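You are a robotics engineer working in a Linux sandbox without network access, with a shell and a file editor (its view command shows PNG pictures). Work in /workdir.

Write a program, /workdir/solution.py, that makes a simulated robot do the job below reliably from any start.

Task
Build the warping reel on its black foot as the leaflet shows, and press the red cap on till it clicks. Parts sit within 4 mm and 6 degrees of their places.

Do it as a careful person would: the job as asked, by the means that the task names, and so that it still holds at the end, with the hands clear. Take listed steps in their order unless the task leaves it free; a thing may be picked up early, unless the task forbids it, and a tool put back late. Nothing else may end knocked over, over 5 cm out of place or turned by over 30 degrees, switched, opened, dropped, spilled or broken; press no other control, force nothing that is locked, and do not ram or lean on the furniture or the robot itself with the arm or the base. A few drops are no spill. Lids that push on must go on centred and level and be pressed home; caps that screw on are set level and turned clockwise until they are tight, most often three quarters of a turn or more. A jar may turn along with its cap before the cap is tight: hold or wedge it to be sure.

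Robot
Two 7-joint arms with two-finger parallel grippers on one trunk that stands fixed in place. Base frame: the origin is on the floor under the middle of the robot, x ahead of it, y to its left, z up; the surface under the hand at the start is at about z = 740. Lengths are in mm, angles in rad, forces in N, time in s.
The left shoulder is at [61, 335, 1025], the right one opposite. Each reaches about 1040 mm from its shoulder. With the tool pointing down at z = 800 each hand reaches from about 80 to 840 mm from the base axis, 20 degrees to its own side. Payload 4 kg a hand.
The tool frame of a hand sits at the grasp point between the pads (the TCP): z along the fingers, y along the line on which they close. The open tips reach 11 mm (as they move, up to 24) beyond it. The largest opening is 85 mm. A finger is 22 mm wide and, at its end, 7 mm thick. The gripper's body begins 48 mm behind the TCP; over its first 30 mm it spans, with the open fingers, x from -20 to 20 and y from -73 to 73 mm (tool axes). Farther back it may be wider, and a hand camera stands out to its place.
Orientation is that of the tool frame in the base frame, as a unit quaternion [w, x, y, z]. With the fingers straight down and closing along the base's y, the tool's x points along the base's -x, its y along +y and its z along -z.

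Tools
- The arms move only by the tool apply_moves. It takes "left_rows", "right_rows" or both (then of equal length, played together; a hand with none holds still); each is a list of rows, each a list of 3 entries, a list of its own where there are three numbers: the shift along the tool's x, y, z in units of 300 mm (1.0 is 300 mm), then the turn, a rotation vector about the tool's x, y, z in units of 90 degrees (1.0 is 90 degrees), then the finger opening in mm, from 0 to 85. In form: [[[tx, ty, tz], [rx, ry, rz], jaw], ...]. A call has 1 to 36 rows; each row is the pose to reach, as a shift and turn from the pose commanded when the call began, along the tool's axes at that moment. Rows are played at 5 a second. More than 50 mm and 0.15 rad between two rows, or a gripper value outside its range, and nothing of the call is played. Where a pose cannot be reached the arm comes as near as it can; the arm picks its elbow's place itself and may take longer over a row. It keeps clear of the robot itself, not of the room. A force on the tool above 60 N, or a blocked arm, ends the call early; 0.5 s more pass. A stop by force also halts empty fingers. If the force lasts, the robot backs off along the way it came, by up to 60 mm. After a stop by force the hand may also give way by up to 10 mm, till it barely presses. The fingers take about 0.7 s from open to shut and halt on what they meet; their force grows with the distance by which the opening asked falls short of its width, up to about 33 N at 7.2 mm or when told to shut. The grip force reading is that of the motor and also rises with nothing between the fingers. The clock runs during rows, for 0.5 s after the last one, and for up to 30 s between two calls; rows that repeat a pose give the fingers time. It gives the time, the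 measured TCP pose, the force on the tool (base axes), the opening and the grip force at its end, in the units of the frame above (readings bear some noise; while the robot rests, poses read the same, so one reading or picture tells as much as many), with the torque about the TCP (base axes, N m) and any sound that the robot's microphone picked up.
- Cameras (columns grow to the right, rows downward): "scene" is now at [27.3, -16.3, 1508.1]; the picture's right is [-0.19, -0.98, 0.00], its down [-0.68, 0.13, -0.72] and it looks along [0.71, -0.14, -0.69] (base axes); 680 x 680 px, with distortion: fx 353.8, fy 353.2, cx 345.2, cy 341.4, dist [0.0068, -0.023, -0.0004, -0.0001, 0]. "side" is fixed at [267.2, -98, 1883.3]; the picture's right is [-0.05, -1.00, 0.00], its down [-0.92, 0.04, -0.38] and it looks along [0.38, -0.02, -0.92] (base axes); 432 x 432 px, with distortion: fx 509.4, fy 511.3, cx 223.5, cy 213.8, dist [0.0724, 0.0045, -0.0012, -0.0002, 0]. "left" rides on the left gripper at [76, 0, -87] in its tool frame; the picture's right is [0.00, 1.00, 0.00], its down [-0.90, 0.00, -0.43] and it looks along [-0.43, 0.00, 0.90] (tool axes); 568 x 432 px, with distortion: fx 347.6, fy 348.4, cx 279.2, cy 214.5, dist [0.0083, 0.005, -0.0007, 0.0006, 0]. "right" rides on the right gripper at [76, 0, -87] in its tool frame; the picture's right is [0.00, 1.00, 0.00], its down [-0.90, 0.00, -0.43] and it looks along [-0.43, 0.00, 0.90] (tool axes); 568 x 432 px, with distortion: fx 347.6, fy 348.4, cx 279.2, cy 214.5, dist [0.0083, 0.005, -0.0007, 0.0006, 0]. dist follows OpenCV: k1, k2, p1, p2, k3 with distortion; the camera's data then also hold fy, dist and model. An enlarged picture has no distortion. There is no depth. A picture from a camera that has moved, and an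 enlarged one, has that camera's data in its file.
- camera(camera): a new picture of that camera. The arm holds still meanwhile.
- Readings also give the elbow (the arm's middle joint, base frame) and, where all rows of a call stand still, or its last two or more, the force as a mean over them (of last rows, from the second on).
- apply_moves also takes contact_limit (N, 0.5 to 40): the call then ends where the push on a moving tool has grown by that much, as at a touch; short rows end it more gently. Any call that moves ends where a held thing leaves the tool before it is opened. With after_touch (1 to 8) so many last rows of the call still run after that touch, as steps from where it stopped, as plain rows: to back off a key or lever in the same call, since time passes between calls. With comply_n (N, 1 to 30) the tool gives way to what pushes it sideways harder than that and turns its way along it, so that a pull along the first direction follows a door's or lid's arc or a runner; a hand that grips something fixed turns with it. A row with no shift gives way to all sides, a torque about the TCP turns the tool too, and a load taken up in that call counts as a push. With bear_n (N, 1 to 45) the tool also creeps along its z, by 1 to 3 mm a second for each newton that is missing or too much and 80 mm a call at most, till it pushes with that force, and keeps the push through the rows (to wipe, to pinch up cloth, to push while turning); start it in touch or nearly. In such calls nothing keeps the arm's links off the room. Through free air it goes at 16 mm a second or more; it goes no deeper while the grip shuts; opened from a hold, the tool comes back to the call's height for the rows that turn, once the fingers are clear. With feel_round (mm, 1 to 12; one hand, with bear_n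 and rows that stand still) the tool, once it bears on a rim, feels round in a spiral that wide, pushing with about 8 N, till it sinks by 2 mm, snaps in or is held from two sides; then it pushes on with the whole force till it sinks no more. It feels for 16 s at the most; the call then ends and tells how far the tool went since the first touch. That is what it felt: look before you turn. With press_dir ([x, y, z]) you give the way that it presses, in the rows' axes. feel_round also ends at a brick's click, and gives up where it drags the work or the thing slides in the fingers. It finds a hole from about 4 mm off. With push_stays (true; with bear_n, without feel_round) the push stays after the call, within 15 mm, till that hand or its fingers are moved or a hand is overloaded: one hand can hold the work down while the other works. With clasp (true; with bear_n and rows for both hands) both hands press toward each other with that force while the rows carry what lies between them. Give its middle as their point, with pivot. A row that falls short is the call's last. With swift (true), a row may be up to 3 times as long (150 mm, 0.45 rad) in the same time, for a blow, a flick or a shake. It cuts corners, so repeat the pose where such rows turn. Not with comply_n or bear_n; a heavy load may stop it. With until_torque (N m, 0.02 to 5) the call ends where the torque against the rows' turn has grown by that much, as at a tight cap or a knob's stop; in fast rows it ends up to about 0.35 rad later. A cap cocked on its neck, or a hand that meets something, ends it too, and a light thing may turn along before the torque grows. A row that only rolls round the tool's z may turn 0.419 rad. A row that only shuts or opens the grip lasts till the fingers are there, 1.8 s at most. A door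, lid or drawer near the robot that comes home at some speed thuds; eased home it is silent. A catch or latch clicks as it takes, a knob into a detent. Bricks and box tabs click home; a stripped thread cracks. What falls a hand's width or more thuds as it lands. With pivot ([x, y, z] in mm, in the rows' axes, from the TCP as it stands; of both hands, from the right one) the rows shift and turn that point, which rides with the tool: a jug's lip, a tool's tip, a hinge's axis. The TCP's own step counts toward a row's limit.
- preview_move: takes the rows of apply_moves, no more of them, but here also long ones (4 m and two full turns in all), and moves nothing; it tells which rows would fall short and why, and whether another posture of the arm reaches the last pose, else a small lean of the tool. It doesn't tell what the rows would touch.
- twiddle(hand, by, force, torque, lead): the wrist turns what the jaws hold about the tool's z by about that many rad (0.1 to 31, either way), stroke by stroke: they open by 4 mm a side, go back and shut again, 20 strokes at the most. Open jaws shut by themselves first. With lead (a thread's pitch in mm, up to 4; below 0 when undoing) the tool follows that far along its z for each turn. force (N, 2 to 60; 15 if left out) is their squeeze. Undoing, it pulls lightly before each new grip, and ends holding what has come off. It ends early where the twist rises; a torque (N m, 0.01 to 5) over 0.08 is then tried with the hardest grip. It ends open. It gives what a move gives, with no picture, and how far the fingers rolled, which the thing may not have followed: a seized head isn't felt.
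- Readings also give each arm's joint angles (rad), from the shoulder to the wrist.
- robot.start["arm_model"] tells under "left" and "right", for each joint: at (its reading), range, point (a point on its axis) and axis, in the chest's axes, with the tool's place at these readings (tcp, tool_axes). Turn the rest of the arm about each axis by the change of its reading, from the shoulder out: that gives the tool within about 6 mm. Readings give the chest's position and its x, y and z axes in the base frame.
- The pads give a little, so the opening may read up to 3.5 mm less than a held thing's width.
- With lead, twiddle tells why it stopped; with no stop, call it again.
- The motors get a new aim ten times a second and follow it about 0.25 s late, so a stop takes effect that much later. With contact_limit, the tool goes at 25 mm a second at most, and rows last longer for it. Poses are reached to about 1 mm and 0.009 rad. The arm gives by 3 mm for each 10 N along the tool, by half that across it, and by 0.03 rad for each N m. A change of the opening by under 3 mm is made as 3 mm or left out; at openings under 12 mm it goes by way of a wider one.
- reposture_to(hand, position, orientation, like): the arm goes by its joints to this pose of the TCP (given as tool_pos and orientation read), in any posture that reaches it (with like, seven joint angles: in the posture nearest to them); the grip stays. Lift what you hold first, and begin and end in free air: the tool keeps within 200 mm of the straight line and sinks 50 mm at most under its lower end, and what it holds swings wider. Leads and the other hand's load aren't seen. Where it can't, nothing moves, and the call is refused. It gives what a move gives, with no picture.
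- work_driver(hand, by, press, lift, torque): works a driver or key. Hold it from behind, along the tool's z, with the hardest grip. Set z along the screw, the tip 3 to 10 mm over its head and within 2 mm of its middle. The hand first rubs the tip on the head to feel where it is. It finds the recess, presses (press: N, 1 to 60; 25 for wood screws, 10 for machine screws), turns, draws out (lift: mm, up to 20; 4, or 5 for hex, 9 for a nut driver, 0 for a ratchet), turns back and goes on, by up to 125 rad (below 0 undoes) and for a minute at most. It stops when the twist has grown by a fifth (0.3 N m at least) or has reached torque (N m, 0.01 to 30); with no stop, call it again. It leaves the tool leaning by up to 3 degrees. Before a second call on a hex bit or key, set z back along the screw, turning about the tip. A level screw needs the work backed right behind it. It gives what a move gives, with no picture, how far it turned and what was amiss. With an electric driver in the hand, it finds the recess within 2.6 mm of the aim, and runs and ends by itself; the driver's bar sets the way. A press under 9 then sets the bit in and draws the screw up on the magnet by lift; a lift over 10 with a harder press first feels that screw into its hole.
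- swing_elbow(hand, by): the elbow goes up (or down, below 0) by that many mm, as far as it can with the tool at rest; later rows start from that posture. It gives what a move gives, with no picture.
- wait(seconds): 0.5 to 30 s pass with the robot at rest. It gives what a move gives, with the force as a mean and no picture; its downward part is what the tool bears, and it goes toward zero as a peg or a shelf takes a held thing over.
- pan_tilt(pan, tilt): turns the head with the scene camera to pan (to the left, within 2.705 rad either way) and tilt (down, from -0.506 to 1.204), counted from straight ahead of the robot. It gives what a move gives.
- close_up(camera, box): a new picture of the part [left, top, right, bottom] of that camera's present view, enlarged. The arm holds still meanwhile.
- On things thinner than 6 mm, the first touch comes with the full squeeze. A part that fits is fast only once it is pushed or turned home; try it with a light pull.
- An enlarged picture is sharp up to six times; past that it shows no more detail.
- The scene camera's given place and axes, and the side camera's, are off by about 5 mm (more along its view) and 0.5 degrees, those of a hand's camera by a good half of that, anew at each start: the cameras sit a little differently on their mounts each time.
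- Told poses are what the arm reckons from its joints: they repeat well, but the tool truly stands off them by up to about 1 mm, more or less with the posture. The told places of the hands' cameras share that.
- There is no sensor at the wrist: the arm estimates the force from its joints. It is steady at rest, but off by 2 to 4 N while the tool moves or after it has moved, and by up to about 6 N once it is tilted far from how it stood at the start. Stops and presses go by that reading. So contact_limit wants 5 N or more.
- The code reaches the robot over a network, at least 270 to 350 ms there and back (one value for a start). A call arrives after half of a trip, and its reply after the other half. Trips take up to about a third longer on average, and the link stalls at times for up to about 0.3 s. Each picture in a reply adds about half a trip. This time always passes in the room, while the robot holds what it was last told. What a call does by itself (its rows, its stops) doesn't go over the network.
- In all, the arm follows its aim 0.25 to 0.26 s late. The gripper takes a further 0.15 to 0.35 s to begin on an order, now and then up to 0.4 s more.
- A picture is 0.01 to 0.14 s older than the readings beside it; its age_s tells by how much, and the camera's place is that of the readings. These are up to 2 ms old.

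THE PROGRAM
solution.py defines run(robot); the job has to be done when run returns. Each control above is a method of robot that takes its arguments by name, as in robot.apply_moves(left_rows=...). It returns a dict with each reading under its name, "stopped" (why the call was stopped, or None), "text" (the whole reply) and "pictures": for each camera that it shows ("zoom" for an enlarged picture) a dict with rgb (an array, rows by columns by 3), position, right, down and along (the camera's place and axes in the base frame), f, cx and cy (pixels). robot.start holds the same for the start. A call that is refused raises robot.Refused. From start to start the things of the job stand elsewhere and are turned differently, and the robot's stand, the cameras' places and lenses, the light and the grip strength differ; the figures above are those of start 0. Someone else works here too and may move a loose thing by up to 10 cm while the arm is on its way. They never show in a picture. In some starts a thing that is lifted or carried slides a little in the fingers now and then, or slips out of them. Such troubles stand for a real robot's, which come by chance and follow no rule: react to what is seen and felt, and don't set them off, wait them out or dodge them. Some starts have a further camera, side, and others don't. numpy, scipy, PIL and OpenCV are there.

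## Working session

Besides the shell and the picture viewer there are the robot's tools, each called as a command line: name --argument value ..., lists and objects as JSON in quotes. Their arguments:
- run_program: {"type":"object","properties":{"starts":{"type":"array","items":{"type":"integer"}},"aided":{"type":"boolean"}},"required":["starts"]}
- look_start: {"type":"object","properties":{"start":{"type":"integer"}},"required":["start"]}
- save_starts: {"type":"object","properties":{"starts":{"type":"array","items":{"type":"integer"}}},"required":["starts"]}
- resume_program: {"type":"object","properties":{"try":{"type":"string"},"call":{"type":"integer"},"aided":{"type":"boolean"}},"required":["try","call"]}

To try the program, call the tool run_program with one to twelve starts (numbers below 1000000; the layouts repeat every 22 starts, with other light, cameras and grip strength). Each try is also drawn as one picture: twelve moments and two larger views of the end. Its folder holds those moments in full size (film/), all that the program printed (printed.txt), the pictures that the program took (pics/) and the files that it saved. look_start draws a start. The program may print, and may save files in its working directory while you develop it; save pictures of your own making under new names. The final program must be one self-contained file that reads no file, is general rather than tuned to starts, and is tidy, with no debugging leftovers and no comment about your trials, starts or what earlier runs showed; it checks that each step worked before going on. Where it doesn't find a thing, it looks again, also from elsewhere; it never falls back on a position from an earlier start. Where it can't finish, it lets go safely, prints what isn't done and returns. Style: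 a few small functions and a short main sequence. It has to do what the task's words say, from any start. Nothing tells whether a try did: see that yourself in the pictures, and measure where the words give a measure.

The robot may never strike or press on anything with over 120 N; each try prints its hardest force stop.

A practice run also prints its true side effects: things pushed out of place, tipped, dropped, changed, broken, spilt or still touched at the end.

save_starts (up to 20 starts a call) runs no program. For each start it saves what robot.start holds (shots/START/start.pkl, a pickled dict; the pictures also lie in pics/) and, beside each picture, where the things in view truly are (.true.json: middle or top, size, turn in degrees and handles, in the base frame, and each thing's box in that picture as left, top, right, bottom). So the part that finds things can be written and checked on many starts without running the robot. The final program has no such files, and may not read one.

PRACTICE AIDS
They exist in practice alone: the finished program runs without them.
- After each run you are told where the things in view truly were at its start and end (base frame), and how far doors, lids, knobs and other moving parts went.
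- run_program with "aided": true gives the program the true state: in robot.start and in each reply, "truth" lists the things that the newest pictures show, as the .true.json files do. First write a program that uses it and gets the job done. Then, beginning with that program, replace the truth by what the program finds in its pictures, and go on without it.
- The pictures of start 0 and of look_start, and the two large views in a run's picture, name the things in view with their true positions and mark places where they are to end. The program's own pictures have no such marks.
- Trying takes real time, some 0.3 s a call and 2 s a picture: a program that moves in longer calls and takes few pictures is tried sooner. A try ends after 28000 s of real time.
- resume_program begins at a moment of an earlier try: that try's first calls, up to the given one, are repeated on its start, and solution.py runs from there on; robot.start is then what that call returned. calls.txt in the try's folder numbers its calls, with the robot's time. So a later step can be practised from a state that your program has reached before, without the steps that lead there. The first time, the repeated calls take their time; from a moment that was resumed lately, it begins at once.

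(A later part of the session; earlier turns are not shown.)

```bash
    shape, others = thing.shape, bench.things(but=thing)
    bench.bring_in(hand)
    bench.balked.append(thing.pose @ tool)
    hand.opening = width_across(shape, tool) + 13
    hover = HOVER + 33 * (thing.corners()[:, 2].max() > (thing.pose @ tool)[2, 3] + 15)
    hand.travel(shift(z=hover) @ thing.pose @ tool, bench.things())
    thing.sure = False
    if not refit(thing, [hand.view(thing.surroundings(16))], others, 5, (2, 2, 0.4, 0.5, 0.5, 2), 0.55):
        bench.balked.pop()
        raise Trouble(f"the {shape.name} is not where it was")
    target = thing.pose @ tool
    free = hand.move(shift(z=hover) @ target) and hand.feel((14 - hover) * UP, 10)
    if free:
        hand.settle(shift(z=14) @ target, 0.6)
        free = hand.feel(-14 * UP, 7, 12) or hand.pose[2, 3] < target[2, 3] + (5 if shape is ARM else 1.5)
    if not free:
        hand.move(shift(z=30) @ hand.aim)
        raise Trouble(f"something is in the way of the fingers at the {shape.name}")
    hand.set_fingers(0)
    if abs(hand.width - width_across(shape, tool) + 0.75) > 3.25:
        hand.set_fingers(width_across(shape, tool) + 13)
        hand.move(shift(z=HOVER) @ hand.aim)
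        raise Trouble(f"the fingers missed the {shape.name}")
    grip = inv(hand.pose) @ thing.pose
    hand.held, hand.grip = thing, shift(y=-carry(grip, nearest_on_axis(shape, tool))[1]) @ grip
    bench.loose.remove(thing)
    bench.balked.clear()
    lift(bench, hand)


def nearest_on_axis(shape, tool):
    """The point of the part's long axis that lies between the pads."""
    return tool[:3, 3] * {ARM: (1, 0, 0), STAVE: (0, 0, 1)}.get(shape, (0, 0, 0))


def lift(bench, hand):
    """Lifts the part off the axle if it is on it, and else as far as nothing is over it."""
    part, things = hand.held, bench.things()
    way = TABLE_Z + AXLE_TOP + 10 - part.lowest()
    if norm((part.at - bench.foot.at)[:2]) > 8:
        least = min(hand.clearance(hand.aim, things), 3) - 1.5
        way = next((z - 5 for z in range(10, 50, 5) if hand.clearance(shift(z=z) @ hand.aim, things) < least), 45)
    hand.move(shift(z=way) @ hand.aim, step=15)


def measure_held(hand, views):
    """Finds how the part sits in the fingers, where it may have slid."""
    shape, pad = hand.held.shape, carry(hand.pose, (0, 0, 12))
    slips = [(0, 0), (-5, 0), (5, 0), (-11, 0), (11, 0), (0, 5), (-5, 5), (5, 5), (0, 11)]
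    guesses = [Thing(shape, shift(z=-sunk) @ turn(*angle * hand.pose[:3, 1], about=pad) @ hand.held.pose)
               for angle, sunk in slips]
    best, score = best_of(guesses, views, [], (2, 2, 2, 3, 3, 2), 6)
    if score < 0.45:
        raise Trouble(f"the {shape.name} doesn't show in the fingers")
    hand.held.pose, hand.grip = best.pose, inv(hand.pose) @ best.pose


def let_go(hand):
    hand.held = None
    hand.set_fingers(round(hand.width) + 12)
    hand.move(hand.aim @ shift(z=-32), step=15)


def put_down(bench, hand, goals):
    """Puts the held part down on the table, at the first of these goals that the hand can get to."""
    part = hand.held
    pose = next((pose for goal in goals if (pose := goal.best(hand, inv(hand.grip), bench.things())[1]) is not None), None)
    if pose is None:
        raise Trouble(f"there is no place to put the {part.shape.name} down")
    hand.travel(shift(z=20) @ pose @ inv(hand.grip), bench.things(), 2)
    with suppress(Trouble):
        measure_held(hand, [hand.view(part.surroundings(10))])
    hand.move(shift(z=9) @ pose @ inv(hand.grip))
    hand.settle(shift(z=9) @ pose @ inv(hand.grip), 1.0)
    hand.feel(-12 * UP, 5, 6)
    part.pose, part.sure = shift(*(part.at - pose[:3, 3])[:2]) @ pose, True
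    bench.loose.append(part)
    let_go(hand)


# ---------------------------------------------------------------- putting a part on

def stand_by(bench, hand, over, mate):
    """A pose close to the one over the seat, from which the camera sees the place that the held part goes on."""
    around = mate + circle(11, 0, count=8)[:, :3]
    for way, swing in product((22, 30, 38, 46, 56, 68, 82), (180, 90, -90, 135, -135)):
        pose = shift(*carry(turn(z=heading_of(over) + swing), (way, 0, 6))) @ over
        if (not any(solid.hides(around, hand.camera_pose(pose)[:3, 3], 1).any() for solid in hand.solids(pose))
                and hand.reaches(pose) and hand.clearance(pose, bench.things()) > 6):
            return pose
    raise Trouble(f"there is no place from which to see the seat of the {hand.held.shape.name}")


def measure_seat(bench, hand, views, seat):
    """The seat as the views show it, from the hole or the axle's tip that the part goes on."""
    shape = hand.held.shape
    bench.follow_reel(views, [hand.held])
    now = bench.seat().pose
    if shape is STAVE:
        outward = bearing(now[:3, 3] - bench.foot.at)
        mate, others = Thing(ARM_END, shift(*now[:2, 3], TABLE_Z + LOWER_CROSS) @ turn(z=outward)), []
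    else:
        mate, others = Thing(AXLE_TIP, bench.foot.pose), bench.built
    if not refit(mate, views[1:], [hand.held, *others], 4, (1, 1, 0.3, 0, 0, 0), 0.35):
        raise Trouble(f"the seat of the {shape.name} doesn't show")
    spin = wrapped(bearing(now[:3, 0]) - bearing(seat[:3, 0]), 180) if shape is ARM and bench.parts(ARM) else 0
    return frame((*mate.at[:2], now[2, 3]), (turn(z=spin) @ seat)[:3, :3])


def line_up(bench, hand, goal):
    """Brings the held part exactly over its seat, and gives the seat."""
    part, seat = hand.held, goal.best(hand, inv(hand.grip), bench.things())[1]
    if seat is None:
        raise Trouble(f"the {part.shape.name} can't be brought to its seat with this grip")
    mate = seat[:3, 3] - 60 * UP if part.shape is STAVE else bench.foot.at + (AXLE_TOP - 6) * UP
    hand.travel(stand_by(bench, hand, shift(z=goal.rise) @ seat @ inv(hand.grip), mate), bench.things(), 2)
    views = [hand.view(), hand.view(np.vstack([ball(mate, 16), ball(part.at, 32 if part.shape is RING else 20)]))]
    measure_held(hand, views)
    seat = measure_seat(bench, hand, views, seat)
    over = shift(z=goal.rise) @ seat @ inv(hand.grip)
    if not hand.move(shift(z=6) @ over, over):
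        raise Trouble(f"the {part.shape.name} was held up over its seat")
    hand.settle(over)
    return seat


def lower(hand, seat):
    """Lowers the held part onto its seat, feeling round once if it rests on a rim; tells whether it got there."""
    def left():
        return hand.held.at[2] - seat[2, 3]

    def down_to(height, force, speed):
        return hand.feel((seat[:3, 3] - hand.held.at) * (0.7, 0.7, 1) + height * UP, force, speed)

    free = hand.feel(-min(left() + 0.5, 34) * UP, 7, 10)
    if not free and left() > 4:
        hand.press(9, feel_round=3)
        seat, free = frame((*hand.held.at[:2], seat[2, 3])), "sank" in hand.readings["text"]
    while free and left() > 16:
        free = down_to(max(left() - 45, 14), 10, 25)
    if free and left() > 0.5:
        down_to(-0.8, 7, 10)
    return left() < 3


def press_home(hand):
    """Presses the cap on till it clicks; where no click is heard, a light pull tells whether it is fast."""
    rest = hand.aim
    for force in (14, 22, 30):
        hand.press(force)
        if hand.heard & {"snap", "click"}:
            break
    hand.move(frame(hand.pose[:3, 3], rest[:3, :3]) @ shift(z=-0.5), pause=2)
    return bool(hand.heard & {"snap", "click"}) or not hand.feel(5 * UP, 5, 4)


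def check_seated(bench, hand, shape, seat):
    """Looks whether the part that was let go sits in its place, and if so counts it to the reel."""
    views, others = [hand.view(Thing(shape, seat).surroundings(18))], bench.fixed()
    guesses = [Thing(shape, shift(z=z) @ seat) for z in (0, 9, 16)]
    for guess in guesses if shape is ARM else ():
        search([guess], views, others, 0, 20)
    part, score = best_of(guesses, views, others, (2, 2, 4, 2, 2, 3 * (shape is ARM)), 3)
    if score < 0.5:
        raise Trouble(f"the {shape.name} is not on its seat")
    if abs(part.at[2] - seat[2, 3]) > 4 or angle_between(part.pose[:3, 2], seat[:3, 2]) > 5:
        part.sure = True
        bench.loose.append(part)
        raise Trouble(f"the {shape.name} doesn't sit right")
    part.pose = seat @ turn(z=turn_of(inv(seat) @ part.pose)[2] * (shape is ARM))
    bench.built.append(part)


def put_on(bench, hand):
    shape, goal = hand.held.shape, bench.seat()
    seat = line_up(bench, hand, goal)
    over = hand.aim
    hand.heard.clear()
    try:
        if not (lower(hand, seat) and (shape is not CAP or press_home(hand))):
            hand.move(frame((*hand.aim[:2, 3], over[2, 3]), hand.aim[:3, :3]), step=15)
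            raise Trouble(f"the {shape.name} doesn't go home")
    except Slipped:
        if shape is CAP:
            raise
    let_go(hand)
    check_seated(bench, hand, shape, seat)


# ---------------------------------------------------------------- the job

def add_part(bench, failures):
    """Puts the next part on the reel. After a failure it looks round again, or takes the part afresh."""
    shape, hand = ORDER[len(bench.built)], next((hand for hand in bench.hands if hand.held), None)
    if hand and failures % 3 == 0:
        put_down(bench, hand, bench.resting_places(shape))
    if failures and not (hand and hand.held):
        bench.survey()
    for _ in range(4):
        if hand and hand.held:
            return put_on(bench, hand)
        part, hand, tool, goal = choose(bench, shape)
        take(bench, hand, part, tool)
        if not goal.is_seat:
            put_down(bench, hand, chain([goal], bench.resting_places(shape)))
    raise Trouble(f"no good grip on the {shape.name} was found")


def persist(robot, step, tries):
    """Does a step, telling it how often it has failed, till it works; tells whether it did."""
    for failures in range(tries):
        try:
            step(failures)
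            return True
        except (Trouble, robot.Refused) as trouble:
            print(trouble)
    return False


def stand_back(bench, hand, failures):
    """Lets go of what the hand still holds, on the table or else on what is under it, and clears the hand away."""
    if hand.held and not failures:
        put_down(bench, hand, bench.resting_places(hand.held.shape))
    if hand.held:
        hand.feel((TABLE_Z - hand.held.lowest()) * UP, 7)
        let_go(hand)
    if failures:
        hand.move(shift(z=30) @ hand.aim)
    hand.park(bench.things())


def run(robot):
    bench = Bench(robot)
    going = persist(robot, lambda failures: bench.get_ready(), 3)
    while going and len(bench.built) < len(ORDER):
        going = persist(robot, partial(add_part, bench), 10)
    for hand in bench.hands:
        persist(robot, partial(stand_back, bench, hand), 3)
    if not going:
        print("Not done:", ", ".join(shape.name for shape in ORDER[len(bench.built):]))
EOF
python3 - <<'EOF'
exec(open('/workdir/dev/ed.py').read())
sub('p1_geom.py','from functools import cached_property, lru_cache','from contextlib import suppress\nfrom functools import cached_property, lru_cache, partial')
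block('p4_hand.py','def width_across(','class Hand:','''def width_across(shape, tool):
    """How wide a part is between the fingers, given the tool's pose in the part's own axes."""
    return {RING: 54, STAVE: 18, CAP: 22}.get(shape) or (26 if abs(tool[1, 1]) > 0.7 else 18)


''')
sub('p4_hand.py','width_across(self.held, self.pose) - 5 or "left the" in str(reply["stopped"])):','width_across(self.held.shape, inv(self.grip)) - 5\n                          or "left the tool" in str(reply["stopped"])):')
sub('p4_hand.py','self.held, self.grip = None, None','self.held, self.grip, self.heard = None, None, set()')
sub('p4_hand.py','''        self.readings.update(reply)
''','''        self.readings.update(reply)
        self.heard |= {sound for sound in ("snap", "click") if sound in reply["text"]}
''')
sub('p4_hand.py','''    def settle(''','''    def press(self, force, **options):
        """Pushes straight down with a force."""
        self.play([self.aim] * 6, bear_n=force, press_dir=list(-self.aim[2, :3]), **options)

    def settle(''')
sub('p4_hand.py','''            raise Trouble(f"the {self.name} hand was held up on its way")
''','''            raise Trouble(f"the {self.name} hand was held up on its way")
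        if self.readings[self.name + "_elbow"][2] < self.shoulder[2] + 60:
            with suppress(self.robot.Refused):
                self.note(self.robot.swing_elbow(hand=self.name, by=200))
''')
block('p4_hand.py','    def straighten(','    def camera_pose(','''    def straighten(self):
        """Goes to the rest pose by the joints, with the elbow up and the wrist unwound."""
        x, y, z, w = Rotation.from_matrix(self.rest[:3, :3]).as_quat()
        posture = [-0.6 * self.side, 0.1, 0.0, 1.9, 0.0, 0.85, 0.0]
        if np.abs(np.array(self.readings[self.name + "_joint angles"]) - posture).max() > 0.45:
            with suppress(self.robot.Refused):
                self.note(self.robot.reposture_to(hand=self.name, position=list(self.rest[:3, 3]),
                                                  orientation=[w, x, y, z], like=posture))
                self.aim = self.pose

    def park(self, things):
        if span(self.aim, self.rest) > 20:
            self.travel(self.rest, things)
            self.straighten()

''')
block('p4_hand.py','    def view(','        return View(picture, self.correction','''    def view(self, points=None):
        """A picture from the hand's camera: whole, or enlarged to show some points."""
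        whole = self.robot.start["pictures"][self.name]
        part = points is not None and zoom_box(whole, self.camera_pose(self.pose), points)
        if part and part[2] - part[0] < 0.9 * whole["rgb"].shape[1]:
            picture = self.robot.close_up(camera=self.name, box=part)["pictures"]["zoom"]
        else:
            picture = self.robot.camera(camera=self.name)["pictures"][self.name]
''')
sub('p4_hand.py','''        raise Trouble(f"the {self.name} hand finds no place to look from")''','''        return []''')
sub('p4_hand.py','''"""A pose from which the camera sees the point, or two that lie a share of the distance to either side."""''','''"""A pose from which the camera sees the point, or two that step aside by a share of the distance, or none."""''')
EOF
grep -n "posture = " ../dev_v1/p4_hand.py; grep -n "right_joint\|left_joint" ../runs/010_start0/printed.txt | head -3; grep -c reposture ../runs/008_start0/calls.txt; cat ../runs/008_start0/calls.txt | grep reposture
```

```text
169:        posture = [-0.6, 0.1, 0.0, 1.9, 0.0, 0.85, 0.0]
21:left_joint angles: [-0.749, 0.096, -0.15, 1.848, -0.003, 0.939, 0.082]
39:left_joint angles: [-0.749, 0.096, -0.15, 1.848, -0.003, 0.939, 0.082]
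57:left_joint angles: [-0.749, 0.096, -0.15, 1.848, -0.003, 0.939, 0.082]
6
2 14.2 s reposture_to
4 24.6 s reposture_to
26 67.7 s reposture_to
87 171.3 s reposture_to
175 328.3 s reposture_to
326 575.9 s reposture_to
```

```bash
cd /workdir/dev; ls -la; cat build.sh; wc -l p*.py footer.py; cat p1.py p2.py
```

```text
total 136
drwxr-xr-x 2 agent agent  4096 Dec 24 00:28 .
drwxr-xr-x 8 agent agent  4096 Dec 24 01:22 ..
-rw-r--r-- 1 agent agent  1874 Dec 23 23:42 base0.py
-rwxr-xr-x 1 agent agent   477 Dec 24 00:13 build.sh
-rw-r--r-- 1 agent agent  2716 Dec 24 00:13 dbg.py
-rw-r--r-- 1 agent agent   331 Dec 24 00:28 ed.py
-rw-r--r-- 1 agent agent   134 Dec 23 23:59 env.py
-rw-r--r-- 1 agent agent  6942 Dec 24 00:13 footer.py
-rw-r--r-- 1 agent agent   603 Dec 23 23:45 mont.py
-rw-r--r-- 1 agent agent 11952 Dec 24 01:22 p1_geom.py
-rw-r--r-- 1 agent agent 12727 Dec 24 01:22 p2_vision.py
-rw-r--r-- 1 agent agent 12543 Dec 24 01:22 p3_find.py
-rw-r--r-- 1 agent agent 11863 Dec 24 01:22 p4_hand.py
-rw-r--r-- 1 agent agent  6099 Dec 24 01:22 p5_grip.py
-rw-r--r-- 1 agent agent 11114 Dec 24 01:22 p6_bench.py
-rw-r--r-- 1 agent agent 13155 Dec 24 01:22 p7_job.py
-rw-r--r-- 1 agent agent   429 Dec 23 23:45 pic.py
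#!/bin/bash
# build.sh [final | nosave | path/to/bench_N.z]
cd /workdir; cat dev/p[0-9]_*.py > solution.py
if [ "$1" != final ]; then python3 - "$1" <<'E' >> solution.py
import sys,base64,os
a=sys.argv[1]; st=base64.b64encode(open(a,'rb').read()).decode() if os.path.isfile(a) else ''
print(open('dev/footer.py').read().replace('__SAVE__',str(a!='nosave')).replace('__STATE__',st))
E
fi
python3 -c "import ast;ast.parse(open('/workdir/solution.py').read())"; wc -l solution.py
  283 p1_geom.py
  244 p2_vision.py
  226 p3_find.py
  225 p4_hand.py
  124 p5_grip.py
  195 p6_bench.py
  284 p7_job.py
    8 pic.py
  104 footer.py
 1693 totalcat: p1.py: No such file or directory
cat: p2.py: No such file or directory
```

```bash
cd /workdir/dev; cat p3.py
```

```text
cat: p3.py: No such file or directory
```

```bash
cd /workdir/dev; cat p4.py p5.py
```

```text
cat: p4.py: No such file or directory
cat: p5.py: No such file or directory
```

```bash
cd /workdir/dev; cat p6.py
```

```text
cat: p6.py: No such file or directory
```

```bash
cd /workdir/dev; cat p7.py footer.py
```

```text
# ================================================================ DEV FOOTER
_SAVE=__SAVE__; _STATE='__STATE__'
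import time as _time, pickle as _pickle, traceback as _tb, inspect as _insp
_S = dict(n=0, bench=None, truth={}, t0=_time.time())
def _desc(t):
    return f"{t.shape.name or 'x'} {np.round(t.at,1).tolist()} yaw {bearing(t.pose[:3,0]):.1f} lean {np.round(np.degrees(np.arcsin(np.clip(t.pose[:2,2],-1,1))),1).tolist()}{'' if t.pose[2,2]>0 else ' DOWN'}"
def _log(*a):
    b=_S['bench']; print(f"[{b.left.readings.get('time',0):.0f}s #{_S['n']}]" if b else '', *a)
class _Robot:
    def __init__(s, r): s._r=r; s.start=r.start
    def __getattr__(s, name):
        f=getattr(s._r,name)
        if not callable(f): return f
        def g(**k):
            r=f(**k); _S['n']+=1
            if 'truth' in r: _S['truth']=r['truth']
            if r.get('stopped'): _log('   stopped:',r['stopped'][:110])
            for key in r:
                if 'sound' in key or 'hear' in key: _log('   SOUND',r[key])
            for p in r.get('pictures',{}).values(): p['call']=_S['n']
            return r
        return g
def _ov(tag, things, views, others=()):
    ims=[]
    for view in views:
        im=np.clip(view.rgb,0,255).astype(np.uint8)[:,:,::-1].copy()
        for t in things:
            P,_=visible_edges([t],view,[o for o in list(others)+list(things) if o is not t])
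            for u,v in view.pixels(P): cv2.circle(im,(int(round(u*16)),int(round(v*16))),10,(255,255,0),-1,cv2.LINE_AA,4)
        ims.append(cv2.copyMakeBorder(im,0,max(0,440-im.shape[0]),0,0,cv2.BORDER_CONSTANT))
    h=min(i.shape[0] for i in ims)
    cv2.imwrite(f"ov_{_S['n']:03d}_{tag}.jpg",np.hstack([i[:h] for i in ims]),[1,88])
_names={id(v):k for k,v in list(globals().items()) if isinstance(v,Shape)}
def _dump(tag, views, **extra):
    b=_S['bench']; T=lambda t:t and (_names[id(t.shape)],t.pose.copy(),t.sure)
    _pickle.dump(dict(tag=tag,views=[(v._call,v._corr,v._hand) for v in views],foot=T(b.foot),leaflet=T(b.leaflet),rack=T(b.rack),built=[T(t) for t in b.built],loose=[T(t) for t in b.loose],table=b.table,
        hands={h.name:(h.pose,T(h.held),h.grip,h.correction) for h in (b.left,b.right)},truth=_S['truth'],**extra),open(f"st_{_S['n']:03d}_{tag}.pkl",'wb'))
_vi=View.__init__
def _view_init(s,picture,correction=np.eye(4),hand=()):
    _vi(s,picture,correction,hand); s._call=np.array(picture['position']).tolist()+[picture['f'],picture['cx'],picture['cy']]; s._corr=correction; s._hand=(hand[0].pose,hand[0].shape.corners[:,1].max()*2-15) if len(hand) else None
View.__init__=_view_init
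def _wrap(owner,name,after=None,before=None):
    f=owner[name] if isinstance(owner,dict) else getattr(owner,name)
    def g(*a,**k):
        if before: before(*a,**k)
        r=None
        try:
            r=f(*a,**k); return r
        finally:
            if after:
                try: after(r,*a,**k)
                except Exception: _tb.print_exc()
    if isinstance(owner,dict): owner[name]=g
    else: setattr(owner,name,g)
_G=globals()
_wrap(Bench,'__init__',lambda r,b,*a:_S.update(bench=b))
_wrap(Bench,'find_fixtures',lambda r,b:_log('fixtures',_desc(b.foot),_desc(b.leaflet)))
_wrap(Bench,'calibrate',lambda r,b,h:_log('calib',h.name,np.round(h.correction[:3,3],2),np.round(turn_of(h.correction),2),_desc(b.foot)))
def _after_scan(r,b,views,shapes):
    _log('scan',len(views),[s.name for s in shapes]); _ov('scan',b.things(),views)
    for t in b.loose+[b.rack]*(STAVE in shapes and b.rack is not None):
        if t.shape in shapes or t is b.rack: _log('     ',_desc(t),t.sure,round(edge_score([t],views,b.things(but=t)),2))
_wrap(Bench,'scan',_after_scan,lambda b,views,shapes:_dump('scan',views,shapes=[_names[id(s)] for s in shapes]))
def _after_fit(r,things,views,others,slack,*a,**k):
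    who=_insp.stack()[2].function
    if who in ('take','check_seated','measure_seat','calibrate','follow_reel','check_reel'): _log('   fit',who,_desc(things[0]),r and round(r,2))
    if who in ('take','check_seated','calibrate'): _ov(who,things,views,others); _dump(who,views,thing=(_names[id(things[0].shape)],things[0].pose))
_wrap(_G,'fit',_after_fit)
def _tool(p): return f"at {np.round(p[:3,3],1).tolist()} head {wrapped(bearing(p[:3,1])+90):.0f} tilt {np.degrees(np.arccos(-p[2,2])):.0f}"
_wrap(_G,'take',lambda r,b,h,t,tool:_log('took',h.name,h.width,_tool(h.pose),h.readings[h.name+'_joint angles']),lambda b,h,t,tool:_log('TAKE',_desc(t),_tool(t.pose@tool)))
def _before_held(h,views): _S['g0']=h.held.pose.copy(); _dump('held',views)
_wrap(_G,'measure_held',lambda r,h,views:_log('held',_desc(h.held),'moved',np.round(h.held.at-_S['g0'][:3,3],1),np.round(turn_of(h.held.pose@inv(_S['g0'])),1),round(edge_score([h.held],views),2)),_before_held)
_wrap(_G,'measure_seat',lambda r,b,h,views,seat:(_log('seat',r is not None and np.round(r[:3,3],1),_tool(h.pose),h.readings[h.name+'_joint angles']),_ov('seat',[h.held,b.foot]+b.built,views)))
_wrap(_G,'lower',lambda r,h,seat:_log('lowered: left',r and round(r,1),'off',np.round(h.held.at-seat[:3,3],1),h.readings[h.name+'_ft_force']),lambda h,seat:_log('over: off',np.round(h.held.at-seat[:3,3],1)))
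def _save(r,b,shape):
    T=lambda t:t and (_names[id(t.shape)],t.pose.copy(),t.sure)
    small=lambda p:{k:(np.zeros(v.shape,np.uint8) if k=='rgb' else v) for k,v in p.items()}
    st={k:v for k,v in b.robot.start.items() if k not in ('pictures','truth')}; st['pictures']={k:small(v) for k,v in b.robot.start['pictures'].items()}
    b.left.note(b.robot.wait(seconds=0.5))
    d=dict(start=st,head=small(b.head_picture),hc=b.head_correction,table=b.table,foot=T(b.foot),leaflet=T(b.leaflet),rack=T(b.rack),built=[T(t) for t in b.built],loose=[T(t) for t in b.loose],
           hands={h.name:(h.aim,h.opening,h.correction) for h in (b.left,b.right)},n=_S['n'])
    import zlib; open(f"bench_{_S['n']}.z",'wb').write(zlib.compress(_pickle.dumps(d))); _log('SAVED',len(b.built),'built')
if _SAVE:
    _wrap(_G,'add_part',lambda r,b,shape:r and _save(r,b,shape)); _wrap(Bench,'get_ready',lambda r,b:_save(r,b,None))
if _STATE:
    import zlib,base64
    _D=_pickle.loads(zlib.decompress(base64.b64decode(_STATE))); _S['n']=_D['n']
    def _T(t):
        if not t: return None
        x=Thing(_G[t[0]],t[1]); x.sure=t[2]; return x
    def _restore(b):
        b.head_picture,b.head_correction,b.table=_D['head'],_D['hc'],_D['table']
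        b.foot,b.leaflet,b.rack=_T(_D['foot']),_T(_D['leaflet']),_T(_D['rack']); b.built=[_T(t) for t in _D['built']]; b.loose=[_T(t) for t in _D['loose']]
        for h in (b.left,b.right): h.aim,h.opening,h.correction=_D['hands'][h.name]
    Bench.get_ready=_restore
    ORDER=ORDER[len(_D['built']):]
_run=run
def run(robot):
    r=_Robot(robot)
    if _STATE: r.start={**_D['start'],**{k:v for k,v in robot.start.items() if k!='pictures'}}
    try: _run(r)
    finally: _log('END wall',round(_time.time()-_S['t0']),'cpu',round(_time.process_time()))cat: p7.py: No such file or directory
```

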